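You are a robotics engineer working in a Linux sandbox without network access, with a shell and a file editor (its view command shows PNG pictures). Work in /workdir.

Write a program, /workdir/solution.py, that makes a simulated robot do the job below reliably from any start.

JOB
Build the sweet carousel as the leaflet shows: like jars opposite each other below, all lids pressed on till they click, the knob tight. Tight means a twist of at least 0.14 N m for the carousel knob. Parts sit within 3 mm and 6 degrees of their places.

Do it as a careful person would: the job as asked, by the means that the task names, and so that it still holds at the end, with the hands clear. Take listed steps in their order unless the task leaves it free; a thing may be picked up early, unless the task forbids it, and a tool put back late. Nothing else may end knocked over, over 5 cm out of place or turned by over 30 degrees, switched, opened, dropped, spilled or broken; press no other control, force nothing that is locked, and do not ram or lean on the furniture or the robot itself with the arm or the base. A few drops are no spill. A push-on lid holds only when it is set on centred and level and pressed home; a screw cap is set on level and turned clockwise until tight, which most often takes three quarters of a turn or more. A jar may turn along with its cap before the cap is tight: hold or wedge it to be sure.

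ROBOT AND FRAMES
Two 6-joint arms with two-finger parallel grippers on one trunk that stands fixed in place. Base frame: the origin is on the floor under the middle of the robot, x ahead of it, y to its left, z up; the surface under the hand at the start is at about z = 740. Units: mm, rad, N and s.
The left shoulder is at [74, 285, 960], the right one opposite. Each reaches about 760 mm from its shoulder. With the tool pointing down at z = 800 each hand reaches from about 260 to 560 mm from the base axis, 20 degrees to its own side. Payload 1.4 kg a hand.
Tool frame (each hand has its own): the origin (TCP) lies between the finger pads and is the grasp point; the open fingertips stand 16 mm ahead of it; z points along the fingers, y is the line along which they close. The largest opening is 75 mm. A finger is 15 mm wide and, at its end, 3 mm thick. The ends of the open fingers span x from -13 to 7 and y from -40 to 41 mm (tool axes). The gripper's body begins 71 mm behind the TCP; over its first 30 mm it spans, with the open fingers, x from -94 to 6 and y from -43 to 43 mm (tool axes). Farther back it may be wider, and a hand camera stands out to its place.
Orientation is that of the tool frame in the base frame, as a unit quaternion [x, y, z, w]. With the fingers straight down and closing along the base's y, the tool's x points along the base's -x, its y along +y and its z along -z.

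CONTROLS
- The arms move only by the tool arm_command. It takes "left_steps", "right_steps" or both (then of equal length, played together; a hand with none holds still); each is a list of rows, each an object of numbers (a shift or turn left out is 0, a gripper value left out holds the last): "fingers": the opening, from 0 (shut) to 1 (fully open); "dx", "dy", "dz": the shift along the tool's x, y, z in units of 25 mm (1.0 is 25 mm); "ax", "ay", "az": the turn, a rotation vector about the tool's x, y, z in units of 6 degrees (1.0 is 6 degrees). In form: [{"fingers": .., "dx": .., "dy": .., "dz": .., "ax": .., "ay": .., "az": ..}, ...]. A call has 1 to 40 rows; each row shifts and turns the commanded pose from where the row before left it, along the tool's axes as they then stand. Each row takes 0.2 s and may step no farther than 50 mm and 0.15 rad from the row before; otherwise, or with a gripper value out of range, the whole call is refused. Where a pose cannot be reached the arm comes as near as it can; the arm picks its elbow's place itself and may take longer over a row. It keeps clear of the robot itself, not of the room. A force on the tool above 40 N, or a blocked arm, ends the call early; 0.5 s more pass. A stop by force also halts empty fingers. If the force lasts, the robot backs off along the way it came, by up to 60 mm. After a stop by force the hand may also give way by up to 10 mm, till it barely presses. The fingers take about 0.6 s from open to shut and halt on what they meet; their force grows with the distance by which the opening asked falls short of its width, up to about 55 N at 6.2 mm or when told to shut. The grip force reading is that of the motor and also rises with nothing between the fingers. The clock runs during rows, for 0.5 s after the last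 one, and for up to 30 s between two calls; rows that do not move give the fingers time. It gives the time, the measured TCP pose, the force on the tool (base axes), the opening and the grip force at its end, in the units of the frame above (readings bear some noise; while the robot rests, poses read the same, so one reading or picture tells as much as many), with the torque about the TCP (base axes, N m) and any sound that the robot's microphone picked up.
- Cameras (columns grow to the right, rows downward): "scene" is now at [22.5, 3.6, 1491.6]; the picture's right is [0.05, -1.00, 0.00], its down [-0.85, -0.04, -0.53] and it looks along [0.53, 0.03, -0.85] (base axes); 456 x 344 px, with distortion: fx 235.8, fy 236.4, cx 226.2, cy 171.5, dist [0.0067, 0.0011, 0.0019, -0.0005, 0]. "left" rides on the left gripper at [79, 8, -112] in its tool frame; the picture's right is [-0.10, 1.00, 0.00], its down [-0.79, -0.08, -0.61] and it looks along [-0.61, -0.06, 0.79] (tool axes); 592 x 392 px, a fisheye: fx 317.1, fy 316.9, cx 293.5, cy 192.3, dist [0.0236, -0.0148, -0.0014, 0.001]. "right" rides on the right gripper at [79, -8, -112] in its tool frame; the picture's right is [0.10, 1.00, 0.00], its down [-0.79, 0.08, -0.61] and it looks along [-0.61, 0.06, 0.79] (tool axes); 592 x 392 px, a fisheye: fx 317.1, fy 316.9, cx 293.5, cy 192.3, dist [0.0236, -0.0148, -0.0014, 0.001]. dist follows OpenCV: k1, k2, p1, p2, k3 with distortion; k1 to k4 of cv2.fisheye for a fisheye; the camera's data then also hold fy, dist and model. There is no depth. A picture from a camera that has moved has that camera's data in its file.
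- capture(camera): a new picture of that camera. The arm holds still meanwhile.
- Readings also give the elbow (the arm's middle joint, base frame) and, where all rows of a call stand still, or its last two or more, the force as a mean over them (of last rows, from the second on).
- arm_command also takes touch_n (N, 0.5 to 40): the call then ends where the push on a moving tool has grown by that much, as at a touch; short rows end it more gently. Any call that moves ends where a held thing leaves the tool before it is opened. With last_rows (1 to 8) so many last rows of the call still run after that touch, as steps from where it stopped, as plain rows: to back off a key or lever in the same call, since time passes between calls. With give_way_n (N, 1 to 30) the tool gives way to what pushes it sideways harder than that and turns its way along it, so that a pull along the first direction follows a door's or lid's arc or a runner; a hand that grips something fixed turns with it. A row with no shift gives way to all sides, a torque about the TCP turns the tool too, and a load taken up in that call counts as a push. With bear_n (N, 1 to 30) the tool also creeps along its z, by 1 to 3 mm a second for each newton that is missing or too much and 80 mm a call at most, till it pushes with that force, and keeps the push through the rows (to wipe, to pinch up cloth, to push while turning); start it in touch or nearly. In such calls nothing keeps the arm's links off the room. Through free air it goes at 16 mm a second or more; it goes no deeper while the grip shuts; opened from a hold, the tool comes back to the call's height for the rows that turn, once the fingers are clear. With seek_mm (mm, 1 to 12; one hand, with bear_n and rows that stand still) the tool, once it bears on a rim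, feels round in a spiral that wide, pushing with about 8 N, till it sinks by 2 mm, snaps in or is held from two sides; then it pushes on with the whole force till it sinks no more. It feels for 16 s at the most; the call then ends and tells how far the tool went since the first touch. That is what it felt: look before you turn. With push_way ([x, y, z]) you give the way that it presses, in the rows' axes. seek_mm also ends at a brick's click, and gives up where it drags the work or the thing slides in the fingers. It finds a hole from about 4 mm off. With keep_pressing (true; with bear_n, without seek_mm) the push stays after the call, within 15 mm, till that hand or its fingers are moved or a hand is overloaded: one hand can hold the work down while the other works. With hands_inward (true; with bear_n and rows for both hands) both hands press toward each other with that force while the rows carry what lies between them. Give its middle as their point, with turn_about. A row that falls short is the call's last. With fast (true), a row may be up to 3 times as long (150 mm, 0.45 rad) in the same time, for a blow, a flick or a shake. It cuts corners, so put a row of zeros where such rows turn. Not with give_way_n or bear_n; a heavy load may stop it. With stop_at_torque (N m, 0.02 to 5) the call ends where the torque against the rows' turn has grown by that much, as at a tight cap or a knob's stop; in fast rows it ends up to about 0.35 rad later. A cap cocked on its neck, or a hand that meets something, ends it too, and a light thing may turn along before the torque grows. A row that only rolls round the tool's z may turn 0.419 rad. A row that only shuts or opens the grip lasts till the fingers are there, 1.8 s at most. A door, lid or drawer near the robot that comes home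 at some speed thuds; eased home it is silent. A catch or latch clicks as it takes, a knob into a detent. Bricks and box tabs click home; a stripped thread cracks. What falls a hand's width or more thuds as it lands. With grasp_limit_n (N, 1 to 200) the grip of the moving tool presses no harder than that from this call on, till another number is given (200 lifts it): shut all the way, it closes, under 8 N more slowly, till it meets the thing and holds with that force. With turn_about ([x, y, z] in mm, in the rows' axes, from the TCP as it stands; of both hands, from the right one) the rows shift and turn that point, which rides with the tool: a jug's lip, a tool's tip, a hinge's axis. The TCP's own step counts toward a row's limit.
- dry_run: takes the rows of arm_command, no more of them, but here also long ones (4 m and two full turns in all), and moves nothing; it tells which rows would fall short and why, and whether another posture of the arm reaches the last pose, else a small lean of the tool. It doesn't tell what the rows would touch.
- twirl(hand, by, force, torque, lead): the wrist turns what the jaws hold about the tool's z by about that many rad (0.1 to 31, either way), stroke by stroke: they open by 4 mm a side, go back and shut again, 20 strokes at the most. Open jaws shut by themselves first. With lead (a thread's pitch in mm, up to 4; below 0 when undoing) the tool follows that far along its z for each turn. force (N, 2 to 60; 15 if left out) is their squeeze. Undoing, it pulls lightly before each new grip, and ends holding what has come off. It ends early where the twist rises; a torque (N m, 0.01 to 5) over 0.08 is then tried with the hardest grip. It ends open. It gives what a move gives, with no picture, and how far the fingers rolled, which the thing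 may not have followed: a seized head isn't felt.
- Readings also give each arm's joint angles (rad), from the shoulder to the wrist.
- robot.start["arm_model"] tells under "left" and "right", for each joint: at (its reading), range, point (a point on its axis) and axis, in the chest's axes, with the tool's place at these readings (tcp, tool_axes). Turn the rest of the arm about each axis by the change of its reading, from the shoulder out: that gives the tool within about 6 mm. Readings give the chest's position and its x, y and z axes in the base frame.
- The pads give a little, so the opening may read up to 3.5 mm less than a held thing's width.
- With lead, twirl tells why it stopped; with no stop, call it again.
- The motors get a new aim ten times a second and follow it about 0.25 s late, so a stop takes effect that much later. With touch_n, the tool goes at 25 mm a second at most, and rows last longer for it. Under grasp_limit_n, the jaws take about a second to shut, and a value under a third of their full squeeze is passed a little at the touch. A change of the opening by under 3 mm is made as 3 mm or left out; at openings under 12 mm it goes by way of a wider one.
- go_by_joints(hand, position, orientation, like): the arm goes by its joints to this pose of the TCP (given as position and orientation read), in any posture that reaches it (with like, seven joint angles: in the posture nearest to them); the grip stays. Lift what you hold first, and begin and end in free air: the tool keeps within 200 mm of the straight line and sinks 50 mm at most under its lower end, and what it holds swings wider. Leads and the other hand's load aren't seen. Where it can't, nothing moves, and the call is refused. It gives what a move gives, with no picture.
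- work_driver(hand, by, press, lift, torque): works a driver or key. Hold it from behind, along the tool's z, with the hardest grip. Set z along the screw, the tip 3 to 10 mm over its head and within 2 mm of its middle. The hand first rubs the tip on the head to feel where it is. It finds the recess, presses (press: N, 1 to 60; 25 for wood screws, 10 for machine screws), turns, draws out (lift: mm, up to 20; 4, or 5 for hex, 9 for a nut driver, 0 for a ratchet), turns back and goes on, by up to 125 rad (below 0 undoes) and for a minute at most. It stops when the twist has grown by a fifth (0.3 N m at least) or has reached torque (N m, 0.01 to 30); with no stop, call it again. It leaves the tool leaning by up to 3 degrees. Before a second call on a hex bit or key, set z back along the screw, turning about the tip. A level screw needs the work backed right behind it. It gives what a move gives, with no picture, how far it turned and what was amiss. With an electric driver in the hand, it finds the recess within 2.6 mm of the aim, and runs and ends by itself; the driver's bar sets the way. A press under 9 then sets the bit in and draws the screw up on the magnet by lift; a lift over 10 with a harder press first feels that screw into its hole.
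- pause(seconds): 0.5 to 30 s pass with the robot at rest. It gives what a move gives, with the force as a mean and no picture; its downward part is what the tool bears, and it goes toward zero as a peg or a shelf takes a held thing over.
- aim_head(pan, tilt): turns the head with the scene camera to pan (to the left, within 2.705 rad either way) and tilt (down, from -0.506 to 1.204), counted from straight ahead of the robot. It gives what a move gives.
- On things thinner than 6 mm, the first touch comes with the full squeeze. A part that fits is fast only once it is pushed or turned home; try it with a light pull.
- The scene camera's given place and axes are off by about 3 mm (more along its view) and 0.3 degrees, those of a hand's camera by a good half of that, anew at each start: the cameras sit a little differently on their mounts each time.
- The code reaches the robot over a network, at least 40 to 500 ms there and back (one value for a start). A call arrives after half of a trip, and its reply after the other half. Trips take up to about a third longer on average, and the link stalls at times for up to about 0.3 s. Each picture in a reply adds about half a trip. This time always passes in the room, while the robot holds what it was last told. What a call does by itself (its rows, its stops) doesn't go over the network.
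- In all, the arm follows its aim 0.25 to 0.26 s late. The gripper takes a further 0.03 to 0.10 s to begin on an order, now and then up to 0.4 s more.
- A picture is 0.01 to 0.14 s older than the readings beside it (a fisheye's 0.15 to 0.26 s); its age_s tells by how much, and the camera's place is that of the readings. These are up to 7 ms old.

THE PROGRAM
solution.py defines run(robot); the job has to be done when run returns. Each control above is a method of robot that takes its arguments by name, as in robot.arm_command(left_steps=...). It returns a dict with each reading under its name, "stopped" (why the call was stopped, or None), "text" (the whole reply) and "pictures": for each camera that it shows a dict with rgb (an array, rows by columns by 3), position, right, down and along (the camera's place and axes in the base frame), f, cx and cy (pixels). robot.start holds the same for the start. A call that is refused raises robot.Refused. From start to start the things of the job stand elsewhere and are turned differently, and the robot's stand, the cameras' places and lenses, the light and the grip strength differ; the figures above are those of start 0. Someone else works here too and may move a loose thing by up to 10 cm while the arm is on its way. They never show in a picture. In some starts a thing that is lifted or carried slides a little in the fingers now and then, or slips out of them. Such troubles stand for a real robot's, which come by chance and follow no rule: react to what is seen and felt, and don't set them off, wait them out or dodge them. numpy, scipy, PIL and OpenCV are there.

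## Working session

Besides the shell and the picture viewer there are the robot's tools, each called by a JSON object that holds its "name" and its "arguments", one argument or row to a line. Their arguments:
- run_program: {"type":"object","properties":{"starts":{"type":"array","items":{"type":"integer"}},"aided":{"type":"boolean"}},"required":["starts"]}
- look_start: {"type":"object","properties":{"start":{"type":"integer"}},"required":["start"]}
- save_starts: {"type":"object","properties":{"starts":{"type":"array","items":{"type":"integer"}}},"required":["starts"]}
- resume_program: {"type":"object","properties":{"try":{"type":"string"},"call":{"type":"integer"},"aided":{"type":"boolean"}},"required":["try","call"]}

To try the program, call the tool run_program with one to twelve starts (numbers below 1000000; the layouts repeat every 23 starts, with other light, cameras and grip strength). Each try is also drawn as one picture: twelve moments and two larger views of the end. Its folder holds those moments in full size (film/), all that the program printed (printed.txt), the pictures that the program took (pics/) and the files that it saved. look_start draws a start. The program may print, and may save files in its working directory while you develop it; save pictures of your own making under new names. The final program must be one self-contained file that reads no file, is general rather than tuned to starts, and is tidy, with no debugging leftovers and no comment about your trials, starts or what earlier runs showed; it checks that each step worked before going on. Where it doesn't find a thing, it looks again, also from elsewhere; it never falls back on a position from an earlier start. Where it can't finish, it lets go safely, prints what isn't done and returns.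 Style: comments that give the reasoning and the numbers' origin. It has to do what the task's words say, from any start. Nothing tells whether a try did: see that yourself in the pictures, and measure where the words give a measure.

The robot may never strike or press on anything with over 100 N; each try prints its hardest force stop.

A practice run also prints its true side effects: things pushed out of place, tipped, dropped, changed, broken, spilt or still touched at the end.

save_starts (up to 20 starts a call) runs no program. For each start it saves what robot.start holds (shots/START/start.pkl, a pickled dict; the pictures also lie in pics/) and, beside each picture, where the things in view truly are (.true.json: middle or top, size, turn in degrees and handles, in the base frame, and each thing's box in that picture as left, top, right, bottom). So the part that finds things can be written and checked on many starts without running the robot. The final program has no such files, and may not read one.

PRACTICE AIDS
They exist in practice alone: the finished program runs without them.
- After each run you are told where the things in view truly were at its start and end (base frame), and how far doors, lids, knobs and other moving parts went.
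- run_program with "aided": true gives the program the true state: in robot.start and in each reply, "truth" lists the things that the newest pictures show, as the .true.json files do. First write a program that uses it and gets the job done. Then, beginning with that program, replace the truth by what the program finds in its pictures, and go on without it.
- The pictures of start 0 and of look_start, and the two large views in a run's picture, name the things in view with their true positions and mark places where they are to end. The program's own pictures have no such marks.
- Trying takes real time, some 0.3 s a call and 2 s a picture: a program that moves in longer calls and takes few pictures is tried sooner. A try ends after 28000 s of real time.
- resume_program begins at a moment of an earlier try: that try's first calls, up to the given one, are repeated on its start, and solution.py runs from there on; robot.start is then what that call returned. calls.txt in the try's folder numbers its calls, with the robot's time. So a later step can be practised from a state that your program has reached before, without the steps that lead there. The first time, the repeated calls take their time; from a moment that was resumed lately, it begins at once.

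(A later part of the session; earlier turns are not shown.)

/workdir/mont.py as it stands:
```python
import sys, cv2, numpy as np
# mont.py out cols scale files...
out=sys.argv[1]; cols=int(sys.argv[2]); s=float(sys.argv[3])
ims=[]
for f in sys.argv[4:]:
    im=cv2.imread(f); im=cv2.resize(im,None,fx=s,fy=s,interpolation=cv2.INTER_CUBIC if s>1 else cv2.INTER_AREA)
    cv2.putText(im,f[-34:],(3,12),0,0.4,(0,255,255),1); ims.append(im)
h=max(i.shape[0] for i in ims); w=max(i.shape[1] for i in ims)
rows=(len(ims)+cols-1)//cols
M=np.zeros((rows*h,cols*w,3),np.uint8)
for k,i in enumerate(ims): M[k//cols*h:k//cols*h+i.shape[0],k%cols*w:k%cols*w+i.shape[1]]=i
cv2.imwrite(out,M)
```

```bash
cd /workdir; cat runs/010_*/trace.txt | cut -c1-300
```

```text
[19 66s] look left wl:0.7/0 n 16
[21 70s] look left wl:0.0/0 wl:0.0/1 ss:0.7/0 n 13
[24 77s] taken left part [340.   26.2 784.2] tilt 0.3 F [-0.2 -0.1 -1.9] e [ 1.9  0.1 -4.4 -5.2 -1.3  2.2] bias [ 1.8  0.3 -3.8 -0.  -0.9  2.6] w 29.4
[24 77s] place cost 0.26734268704974107 0.0
[25 82s] above left part [-0.6 -1.8 36.8] tilt 0.3 F [-3.6  2.4 -2.2] e [-0.6  1.7 -4.   0.6  1.8  5.4] bias [ 1.   1.  -3.7  0.9  0.1  3.5] w 29.4
[26 82s] look left ww:0.0/4 n 6
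[26 82s] looked left part [-1.8 -1.9 37.9] tilt 0.3 F [-3.6  2.4 -2.2] e [-1.3  4.1 -4.9 -0.5  0.7  4.9] bias [ 1.   1.  -3.7  0.9  0.1  3.5] w 29.4
[28 85s] look left ww:0.0/4 n 9
[29 85s] look scene  n 18
[29 85s] hover left part [-1.7 -0.4  6.4] tilt 0.4 F [ 1.5 -1.7  1.4] e [-1.5 -2.4 -3.5 -5.  -2.6  1.7] bias [ 1.  -0.4 -3.2 -0.5  0.4  3.3] w 29.4
[29 85s] sd [2.2 2.2 2.7 2.9 2.9 0.1] [([531.0, -7.0, 970.0], [966.0, 974.0], 1, 75.0)] [528.9  -4.9 967.4] [530.5  -4.5 740. ]
[31 91s] in7 left part [ 0.8 -0.2 -7.2] tilt 0.1 F [ 0.9 -0.5  0.7] e [ 1.6 -5.   0.4 -3.   3.   3.2] bias [ 0.5 -0.1 -5.   1.3  0.6  3. ] w 29.4
[32 91s] look left ww:0.0/0 n 9
[32 91s] in7 left part [-0.1 -0.2 -6.4] tilt 0.0 F [ 0.9 -0.5  0.7] e [-0.5 -1.4 -3.1 -1.7  0.3  1.6] bias [ 0.5 -0.1 -5.   1.3  0.6  3. ] w 29.4
[33 93s] in20 left part [  0.8  -0.2 -13. ] tilt 0.5 F [-1.8  1.2  4.6] e [  2.5   6.1   7.2 -11.1   4.8   4.2] bias [ 0.5 -0.1 -5.   1.3  0.6  3. ] w 29.4
[34 95s] in40 left part [  0.3  -1.1 -14.5] tilt 1.8 F [-4.   2.4  9. ] e [ -1.4  35.   23.3 -33.6   0.6   3.4] bias [ 0.5 -0.1 -5.   1.3  0.6  3. ] w 29.4
[35 99s] deep left part [ 21.5 -15.4 -13.6] tilt 10.7 F [-9.3  6.4 14.1] e [-0.3 92.2 37.  51.5 -2.9  3.7] bias [ 0.5 -0.1 -5.   1.3  0.6  3. ] w 29.4
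[36 99s] look left ff:0.0/0 wl:0.9/11 ww:0.0/6 n 5
[36 99s] [([552.0, -20.0, 958.0], [951.0, 965.0], 9, 75.0)] [([541.0, -13.0, 858.0], [737.0, 979.0], 6, -87.0)]
[37 101s]   TEXT heard: thud
[37 101s] released left part [525.3   0.9 885.4] tilt 0.0 F [ 0.1  0.4 -0.4] e [  0.5 -10.5  -3.1  -1.1  -1.6   4.4] bias [ 1.8  0.2 -3.7  1.7 -0.7  2.8] w 45.4
[40 105s] look left ww:1.0/4 n 16
[40 105s] seat [-0.2 -0.3 34.5] [0.3 0.3 0.3 0.6 0.6 0. ] [([530.0, -8.0, 779.0], [775.0, 783.0], 0, 73.0)] [([530.0, -7.0, 850.0], [740.0, 961.0], 0, -87.0)]
[40 105s] CHECKPOINT washer
[42 110s] look left  n 3
[44 114s] look left  n 1
[47 121s] taken left part [510.6 404.4 782.6] tilt 0.2 F [ 0.3  1.2 -4.5] e [  1.1 -18.6  -8.3 -32.8  -0.1   3.1] bias [ 0.8 -2.4 -1.3  2.9 -0.   2.9] w 24.5
[47 121s] place cost 0.3616635556614056 0.0
[48 128s] above left part [ 0.7 -0.1 33.3] tilt 0.3 F [-5.   2.5 -5.4] e [  2.7 -21.6  -6.9 -38.2   3.1   1. ] bias [ 1.4 -4.3  0.3  2.3  1.3  2.3] w 24.5
[49 128s] look left lt:0.9/2 n 5
[49 128s] looked left part [-0.4  0.5 32.3] tilt 0.6 F [-5.   2.5 -5.4] e [  1.  -20.1  -6.  -39.6   1.6  -0. ] bias [ 1.4 -4.3  0.3  2.3  1.3  2.3] w 24.5
[51 130s] look left lt:0.9/0 n 5
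[52 130s] look scene lt:1.0/1 ww:1.0/0 n 20
[52 130s] hover left part [-0.7  0.7  4.8] tilt 0.6 F [ 3.5 -2.4 -1.3] e [  1.6 -21.7  -6.6 -44.9   2.4   0.7] bias [ 2.2 -6.   0.5  1.3  3.1  2.1] w 24.5
[52 130s] sd [0.5 0.3 0.5 0.2 0.2 0.2] [([530.0, -7.0, 980.0], [964.0, 996.0], 0, -67.0)] [529.2  -4.  965.8] [529.9  -4.8 740. ]
[54 136s] in7 left part [-0.2 -0.2 -8.4] tilt 0.2 F [ 3.3 -2.4 -1.5] e [  0.2 -21.2 -13.6 -34.2   0.4   2.6] bias [ 2.2 -5.6 -1.3  3.8  4.1  2.1] w 24.5
[55 136s] look left lt:0.8/0 n 5
[55 136s] in7 left part [-1.4 -0.8 -7.8] tilt 0.2 F [ 3.3 -2.4 -1.5] e [ -1.3 -19.6 -12.9 -36.7  -1.6   0.7] bias [ 2.2 -5.6 -1.3  3.8  4.1  2.1] w 24.5
[56 139s] in20 left part [ -0.2   0.2 -20.8] tilt 0.2 F [ 0.9 -0.4 -1.4] e [  2.8 -19.2 -14.7 -33.7   1.8   5.2] bias [ 2.2 -5.6 -1.3  3.8  4.1  2.1] w 24.5
[57 140s] in40 left part [  0.8   0.6 -39.4] tilt 0.2 F [-1.1  0.1 -0.7] e [  2.6 -19.6  -8.9 -37.3   2.2   6.6] bias [ 2.2 -5.6 -1.3  3.8  4.1  2.1] w 24.5
[58 144s] deep left part [   0.5    0.1 -113. ] tilt 0.3 F [-0.2  0.3 -0.8] e [  1.1 -15.2 -12.4 -34.4  -0.5   0.2] bias [ 2.2 -5.6 -1.3  3.8  4.1  2.1] w 24.5
[59 144s] look left lt:0.8/0 n 7
[59 144s] [([530.0, -8.0, 863.0], [847.0, 878.0], 0, -67.0)] [([530.0, -7.0, 850.0], [740.0, 961.0], 0, -87.0)]
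[60 146s] released left part [528.8  -4.4 881.6] tilt 0.0 F [-1.2  0.4  0.1] e [  1.7 -15.6 -10.6  -9.7   2.7   2.8] bias [ 0.6  0.3 -1.9  1.  -0.2  2.8] w 39.5
[63 150s] look left lt:1.0/0* gj:0.0/0 n 15
[63 150s] seat [-0.2  0.1 43.4] [0.3 0.3 0.2 0.2 0.2 0.3] [([530.0, -7.0, 798.0], [783.0, 813.0], 0, -67.0)] [([530.0, -7.0, 850.0], [740.0, 961.0], 0, -87.0)]
[63 150s] CHECKPOINT tier
```

```bash
cd /workdir; python mont.py v/a.png 2 1.0 runs/010_start0/o0{21,28,32,36,51,63}.jpg
```

```text
(no output)
```

View /workdir/v/a.png

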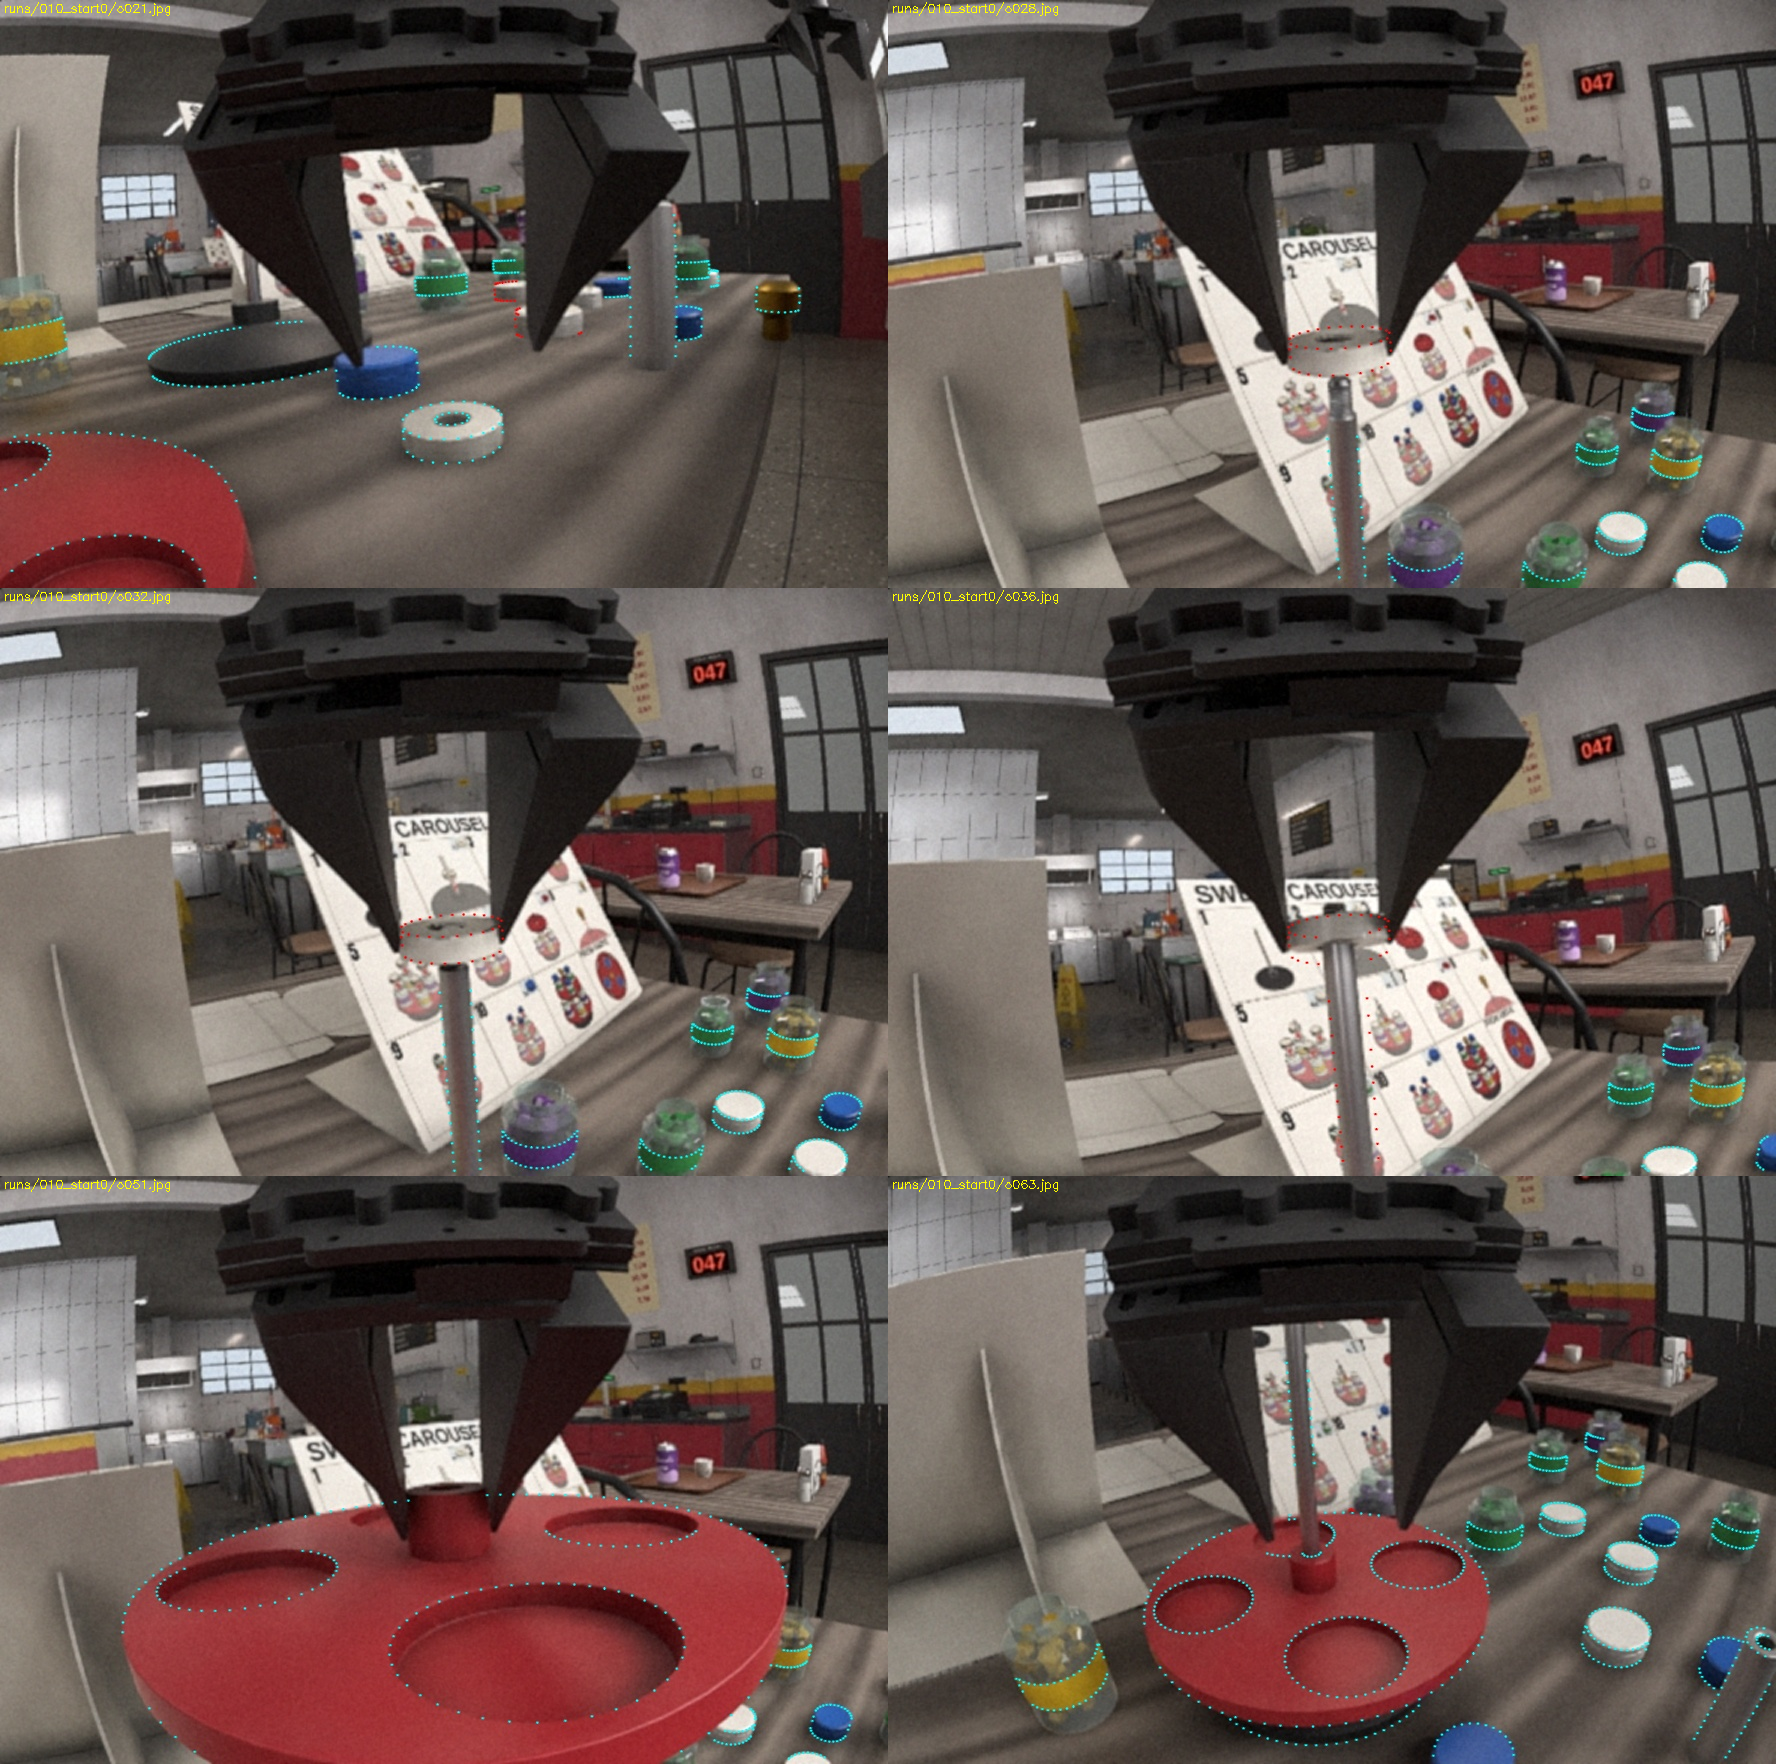

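```bash
cd /workdir && ls && wc -l src/*.py dev/*.py && cat src/a_base.py src/b_parts.py
```

```text
__pycache__
build.sh
crops.py
dev
lay.py
mont.py
pics
runs
shots
solution.py
src
start0
stats.py
up.py
v
   153 src/a_base.py
   179 src/b_parts.py
   208 src/c_vision.py
   199 src/d_arm.py
   176 src/e_world.py
   112 src/f_plan.py
   143 src/g_hands.py
    19 dev/an1.py
     9 dev/an2.py
    62 dev/an3.py
    15 dev/an4.py
    16 dev/an5.py
    28 dev/an6.py
   161 dev/ba.py
    34 dev/kinfit.py
    26 dev/replay0.py
    10 dev/t1.py
     4 dev/t2.py
    45 dev/t_servo.py
    51 dev/tap.py
    44 dev/vis0.py
    16 dev/x1.py
    22 dev/x2.py
    25 dev/x3.py
    67 dev/xbase.py
    32 dev/xp.py
  1856 total
"""Builds the sweet carousel in the order of its leaflet.

The arms' readings are several millimetres and degrees off, while the holes leave well under a millimetre of play.
So one Kalman filter holds the errors of both arms and all cameras together with the pose of every part, and each
picture refines it through the parts' edges. Every step is planned from that filter and checked in a new picture.
Units are mm, rad and N; a pose is a 4x4 matrix in the base frame.
"""
import itertools
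from collections import namedtuple

import cv2
import numpy as np
from scipy.spatial.transform import Rotation

TABLE = 740.0
UP = np.array([0.0, 0.0, 1.0])
DEG = np.pi / 180


class Trouble(Exception):
    """A step did not work; the text says what was seen or felt."""


# ---------------------------------------------------------------- geometry

def turn(axis, angle):
    """Rotation matrix about the x (0), y (1) or z (2) axis."""
    c, s = np.cos(angle), np.sin(angle)
    i, j = (axis + 1) % 3, (axis + 2) % 3
    R = np.eye(3)
    R[i, i], R[i, j], R[j, i], R[j, j] = c, -s, s, c
    return R


def frame(p=(0, 0, 0), R=None):
    T = np.eye(4)
    T[:3, 3] = p
    if R is not None:
        T[:3, :3] = R
    return T


def invert(T):
    return frame(-T[:3, 3] @ T[:3, :3], T[:3, :3].T)


def apply(T, points):
    return np.asarray(points, float) @ T[:3, :3].T + T[:3, 3]


def nudge(step):
    """The pose change for three shifts followed by a rotation vector."""
    return frame(step[:3], cv2.Rodrigues(np.array(step[3:], float))[0])


def rotvec(R):
    return Rotation.from_matrix(R).as_rotvec()


def adjoint(T):
    """Takes a small motion in the axes of T to the same motion about the base origin."""
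    A = np.zeros((6, 6))
    A[:3, :3] = A[3:, 3:] = T[:3, :3]
    A[:3, 3:] = np.cross(T[:3, 3], T[:3, :3].T).T
    return A


def shifted(T, by):
    return frame(T[:3, 3] + by, T[:3, :3])


def level(T):
    """T turned by the least angle that stands its z axis upright."""
    axis = np.cross(T[:3, 2], UP)
    return frame(T[:3, 3], nudge(np.r_[0, 0, 0, unit(axis) * tilt(T)])[:3, :3] @ T[:3, :3])


def tilt(T):
    return np.arccos(np.clip(T[2, 2], -1, 1))


def unit(v):
    return v / (np.linalg.norm(v, axis=-1, keepdims=True) + 1e-12)


def ray(angle):
    """Level unit vectors at these bearings."""
    return np.stack([np.cos(angle), np.sin(angle), np.zeros_like(angle, dtype=float)], -1)


def bearing(v):
    return np.arctan2(v[..., 1], v[..., 0])


def apart(a, b):
    return np.hypot(a[..., 0] - b[..., 0], a[..., 1] - b[..., 1])


def wrap(angle, period=2 * np.pi):
    return (angle + period / 2) % period - period / 2


def attitude(heading, lean):
    """Tool axes with the fingers closing level, tipped from straight down by lean toward the bearing heading."""
    return turn(2, heading) @ turn(1, np.pi - lean)


# ---------------------------------------------------------------- kinematics
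# The link lengths and joint ranges are those of robot.start["arm_model"]; the left arm mirrors the right one.

SIDE = {"left": -1, "right": 1}
UPPER_ARM, FOREARM, ELBOW_OFFSET, WRIST = 263.9, 244.7, 60.0, 71.8
FLANGE_TO_TCP = np.array([43.9, 0.0, 168.5])
Q_LOW = np.array([-2.58, -1.535, 0.035, -1.535, 0.035, -2.059])
Q_HIGH = np.array([3.02, 2.059, 3.054, 1.535, 3.106, 2.059])


def shoulder(hand):
    return np.array([60.0, -300.0 * SIDE[hand], 960.0])


def forward(hand, q):
    """The tool pose, and a point on each joint's axis with the direction of that axis."""
    m = SIDE[hand]
    R1 = turn(2, m * q[0])
    R2, R3, R4 = (R1 @ turn(1, a) for a in np.cumsum(q[1:4]))
    R5 = R4 @ turn(0, m * (q[4] - np.pi / 2))
    R6 = R5 @ turn(2, m * q[5])
    points = np.cumsum([shoulder(hand), 20.2 * R1[:, 0], UPPER_ARM * R2[:, 2],
                        R3 @ [-ELBOW_OFFSET, 0, FOREARM], WRIST * R4[:, 2], np.zeros(3)], 0)
    axes = np.array([m * UP, R1[:, 1], R1[:, 1], R1[:, 1], m * R4[:, 0], m * R5[:, 2]])
    return frame(points[5] + R6 @ FLANGE_TO_TCP, R6), points, axes


def inverse(hand, T):
    """Joint angles with the elbow up; beyond the arm's length they give the stretched arm."""
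    m = SIDE[hand]
    w = apply(T, -FLANGE_TO_TCP) - shoulder(hand)
    A = turn(2, -bearing(w)) @ T[:3, :3]
    pitch = np.arctan2(A[0, 2], A[2, 2]) % (2 * np.pi)
    r = np.hypot(w[0], w[1]) - 20.2 - WRIST * np.sin(pitch)
    z = w[2] - WRIST * np.cos(pitch)
    a, b = UPPER_ARM, np.hypot(ELBOW_OFFSET, FOREARM)
    bend = np.arccos(np.clip((r * r + z * z - a * a - b * b) / (2 * a * b), -1, 1))
    q2 = np.arctan2(r, z) - np.arctan2(b * np.sin(bend), a + b * np.cos(bend))
    q3 = bend + np.arctan2(ELBOW_OFFSET, FOREARM)
    return np.array([m * bearing(w), q2, q3, pitch - q2 - q3,
                     np.pi / 2 - m * np.arcsin(np.clip(A[1, 2], -1, 1)), m * np.arctan2(A[1, 0], A[1, 1])])


def joint_torques(points, axes, at, force):
    """Torques (N m) that a force at a point puts on the joints."""
    return (np.cross(at - points, force) * axes).sum(1) / 1000


# ---------------------------------------------------------------- the parts of the kit
# Sizes were measured in close pictures. A part's own frame has its origin in the middle of its underside.

# An edge is a circle (or the pair of side lines of a cylinder) across which a mix of the colour channels falls.
MIXES = dict(light=(1 / 3, 1 / 3, 1 / 3), dark=(-1 / 3, -1 / 3, -1 / 3), red=(1, -1, 0), shade=(1, 0, 0),
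             yellow=(.5, .5, -1), green=(-.5, 1, -.5), purple=(0, -1, 1), blue=(-1, 0, 1), brass=(1, 0, -1),
             either=(0, 0, 0))
Edge = namedtuple("Edge", "form mix radius z z_top middle", defaults=(0.0, (0.0, 0.0)))

# solids: cylinders (radius, bottom, top). grip: the radius where it is taken, and the height of the fingertips then.
# patch: radius and height of a spot that shows the part's colour; tint: that spot's hue range (degrees), least
# saturation and range of brightness, all relative to the table top. weight: N. pockets: their places on a tier.
Kind = namedtuple("Kind", "count solids edges grip patch tint weight pockets", defaults=((),))


def tier(radius, hub_top, pockets, circle, pocket_radius, grip_height, weight):
    places = [circle * ray(2 * np.pi * i / pockets)[:2] for i in range(pockets)]
    edges = [Edge("top", "red", radius, 10), Edge("bottom", "red", radius, 0), Edge("hole", "shade", 5.1, hub_top)]
    edges += [Edge("hole", "shade", pocket_radius, 9.4, middle=place) for place in places]
    return Kind(1, [(radius, 0, 10), (13, 10, hub_top)], edges, (13, grip_height), (30, 10),
                (335, 375, .4, .6, 3), weight, places)


def jar(count, mix, hues, radius, height, label, weight):
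    edges = [Edge("low", mix, radius, label[0]), Edge("high", mix, radius, label[1]), Edge("sides", mix, radius, *label)]
    return Kind(count, [(radius, 0, height - 11), (radius - 6, height - 11, height)], edges,
                (radius, .45 * height), (radius, np.mean(label)), (*hues, .2, .5, 3.5), weight)


def disc(mix, radius, height):
    return [Edge("top", mix, radius, height), Edge("bottom", mix, radius, 0), Edge("sides", mix, radius, 0, height)]


KINDS = {
    "foot": Kind(1, [(75, 0, 10), (13, 10, 30), (5, 30, 221)],
                 [Edge("top", "dark", 73.95, 8.4), Edge("bottom", "dark", 73.95, 0), Edge("sides", "either", 5, 120, 205)],
                 None, (50, 10), (0, 360, 0, .2, .95), 0),
    "washer": Kind(1, [(16, 0, 8)], disc("light", 15.9, 8) + [Edge("crease", "light", 16.1, 8), Edge("hole", "light", 5.4, 8)],
                   (16, 1.5), (11, 8), (0, 360, 0, 1.5, 9), 0.1),
    "large tier": tier(97.6, 30, 4, 64.0, 28.2, 13, 2.0),
    "grape jar": jar(2, "purple", (240, 290), 27, 69, (21.7, 40.7), 1.0),
    "lemon jar": jar(2, "yellow", (42, 75), 27, 69, (21.7, 40.7), 1.0),
    "white lid": Kind(4, [(22, 0, 15)], [Edge("top", "light", 21.35, 15), Edge("crease", "light", 21.9, 13.8),
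                                         Edge("bottom", "light", 22, 0), Edge("sides", "light", 22, 0, 14)],
                      (22, 3), (0, 15), (0, 360, 0, 1.5, 9), 0.1),
    "sleeve": Kind(1, [(11, 0, 75)], [Edge("rim", "light", 11, 75), Edge("hole", "light", 5.3, 75), Edge("sides", "either", 11, 0, 75)],
                   (11, 45), (8, 75), (0, 360, 0, .9, 9), 0.5),
    "small tier": tier(81.8, 60, 3, 53.1, 24.2, 30, 1.5),
    "knob": Kind(1, [(8.5, 0, 17), (13.5, 17, 31)],
                 [Edge("top", "brass", 13.3, 29), Edge("bottom", "brass", 13.3, 17.5), Edge("sides", "brass", 13.3, 17.5, 29)],
                 (13.5, 15), (5, 28), (25, 60, .4, .4, 4), 0.5),
    "mint jar": jar(3, "green", (115, 170), 23, 57, (17.4, 32.7), 0.7),
    "blue lid": Kind(3, [(19, 0, 14.5)], disc("blue", 18.6, 14.4), (19, 3), (0, 14.4), (205, 238, .35, .8, 5), 0.1),
}

Outline = namedtuple("Outline", "points along outward mix length edge")


def outline(kind, eye):
    """Points on the edges of a part that show from the place eye, all in the part's own frame."""
    pieces = []
    for index, edge in enumerate(KINDS[kind].edges):
        if edge.form == "sides":
            n = max(2, int((edge.z_top - edge.z) / 5))
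            graze = np.arccos(min(1, edge.radius / (np.hypot(eye[0], eye[1]) + 1e-9)))
            out = np.repeat(ray(bearing(eye) + np.array([graze, -graze])), n, 0)
            points = edge.radius * out + np.outer(np.tile(np.linspace(edge.z, edge.z_top, n + 2)[1:-1], 2), UP)
            along, shows, length = 0 * out + UP, np.full(2 * n, graze > 1), (edge.z_top - edge.z) / (n + 1)
        else:
            n = int(np.clip(1.6 * edge.radius, 14, 90))
            out = ray(2 * np.pi * (np.arange(n) + .5) / n)
            points = edge.radius * out + [*edge.middle, edge.z]
            along, length = np.cross(UP, out), 2 * np.pi * edge.radius / n
            view = unit(eye - points)
            side, face = (view * out).sum(1), view[:, 2]
            # A rim is a silhouette where just one of the two surfaces that meet in it faces the camera.
            shows, out = {"top": ((side * face < 0) & (abs(side) > .05), out + UP),
                          "bottom": ((side * face > 0) & (abs(side) > .12), out - UP),
                          "crease": ((side > .2) & (face > .15), out),
                          "rim": (face > .25, out),
                          "hole": (face > .25, -out),
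                          "low": (side > .2, 0 * out - UP),
                          "high": (side > .2, 0 * out + UP)}[edge.form]
        k = shows.sum()
        pieces.append((points[shows], along[shows], out[shows], np.tile(np.float32(MIXES[edge.mix]), (k, 1)),
                       np.full(k, length), np.full(k, index)))
    return Outline(*map(np.concatenate, zip(*pieces)))


# ---------------------------------------------------------------- what is believed, and how firmly

class Belief:
    """An error-state Kalman filter. Each owner holds its own best values and takes corrections through correct()."""

    def __init__(self):
        self.cov = np.zeros((0, 0))
        self.owners = []

    def add(self, owner, spread):
        n, k = len(self.cov), len(spread)
        self.cov = np.pad(self.cov, (0, k))
        self.owners.append(owner)
        owner.states = slice(n, n + k)
        self.loosen(owner, spread)

    def loosen(self, owner, spread):
        self.cov[owner.states, owner.states] += np.diag(np.square(spread))

    def replace(self, states, mapping):
        """The errors of these states become the given linear mapping of all errors."""
        self.cov[states] = mapping @ self.cov
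        self.cov[:, states] = self.cov @ mapping.T

    def learn(self, mapping, information, pull):
        """Takes in a measurement of mapping @ errors; pull is its information times the measured value."""
        spread = self.cov @ mapping.T
        gain = spread @ np.linalg.inv(np.eye(len(pull)) + information @ mapping @ spread)
        self.cov -= gain @ information @ spread.T
        self.cov = (self.cov + self.cov.T) / 2
        change = gain @ pull
        for owner in self.owners:
            owner.correct(change[owner.states])


class Node:
    """A frame that hangs on a parent (None: on the base frame), with six errors along and about its own axes."""

    def __init__(self, belief, parent, local, spread):
        self.belief, self.parent, self.local = belief, parent, local
        belief.add(self, spread)

    def pose(self):
        return self.parent.pose() @ self.local if self.parent else self.local

    def place(self):
        return self.pose()[:3, 3]

    def motion(self):
        """How each error moves this frame, as a motion about the base origin."""
        J = self.parent.motion() if self.parent else np.zeros((6, len(self.belief.cov)))
        J[:, self.states] += adjoint(self.pose())
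        return J

    def motion_against(self, other):
        """How each error moves this frame against another one, in this frame's axes."""
        return adjoint(invert(self.pose())) @ (self.motion() - (other.motion() if other else 0))

    def correct(self, change):
        self.local = self.local @ nudge(change)

    def hang(self, parent, pose, kept, spread):
        """Hangs the frame on a new parent at this pose. kept (6x6) says which of its errors remain."""
        mapping = kept @ self.motion_against(parent)
        self.parent, self.local = parent, invert(parent.pose()) @ pose if parent else pose
        self.belief.replace(self.states, mapping)
        self.belief.loosen(self, spread)

    def reset(self, parent, local, spread):
        """Hangs the frame on a parent anew and forgets what was known of it."""
        self.hang(parent, parent.pose() @ local if parent else local, np.zeros((6, 6)), spread)


def play(across, up=0.0, tipped=0.0, spun=0.0):
    """The spread of a part's six errors, from mm and degrees."""
    return np.array([across, across, up, tipped * DEG, tipped * DEG, spun * DEG])


class Part(Node):
    def __init__(self, belief, name, local, spread):
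        super().__init__(belief, None, local, spread)
        self.name, self.kind = name, KINDS[name]
        self.fitted = False     # in its place on the carousel
        self.sighting = None    # how it matched the newest picture; None if it was hidden there
        self.lost = False       # clearly missing from where it was believed to be

    def loose(self):
        return self.parent is None and not self.fitted
```

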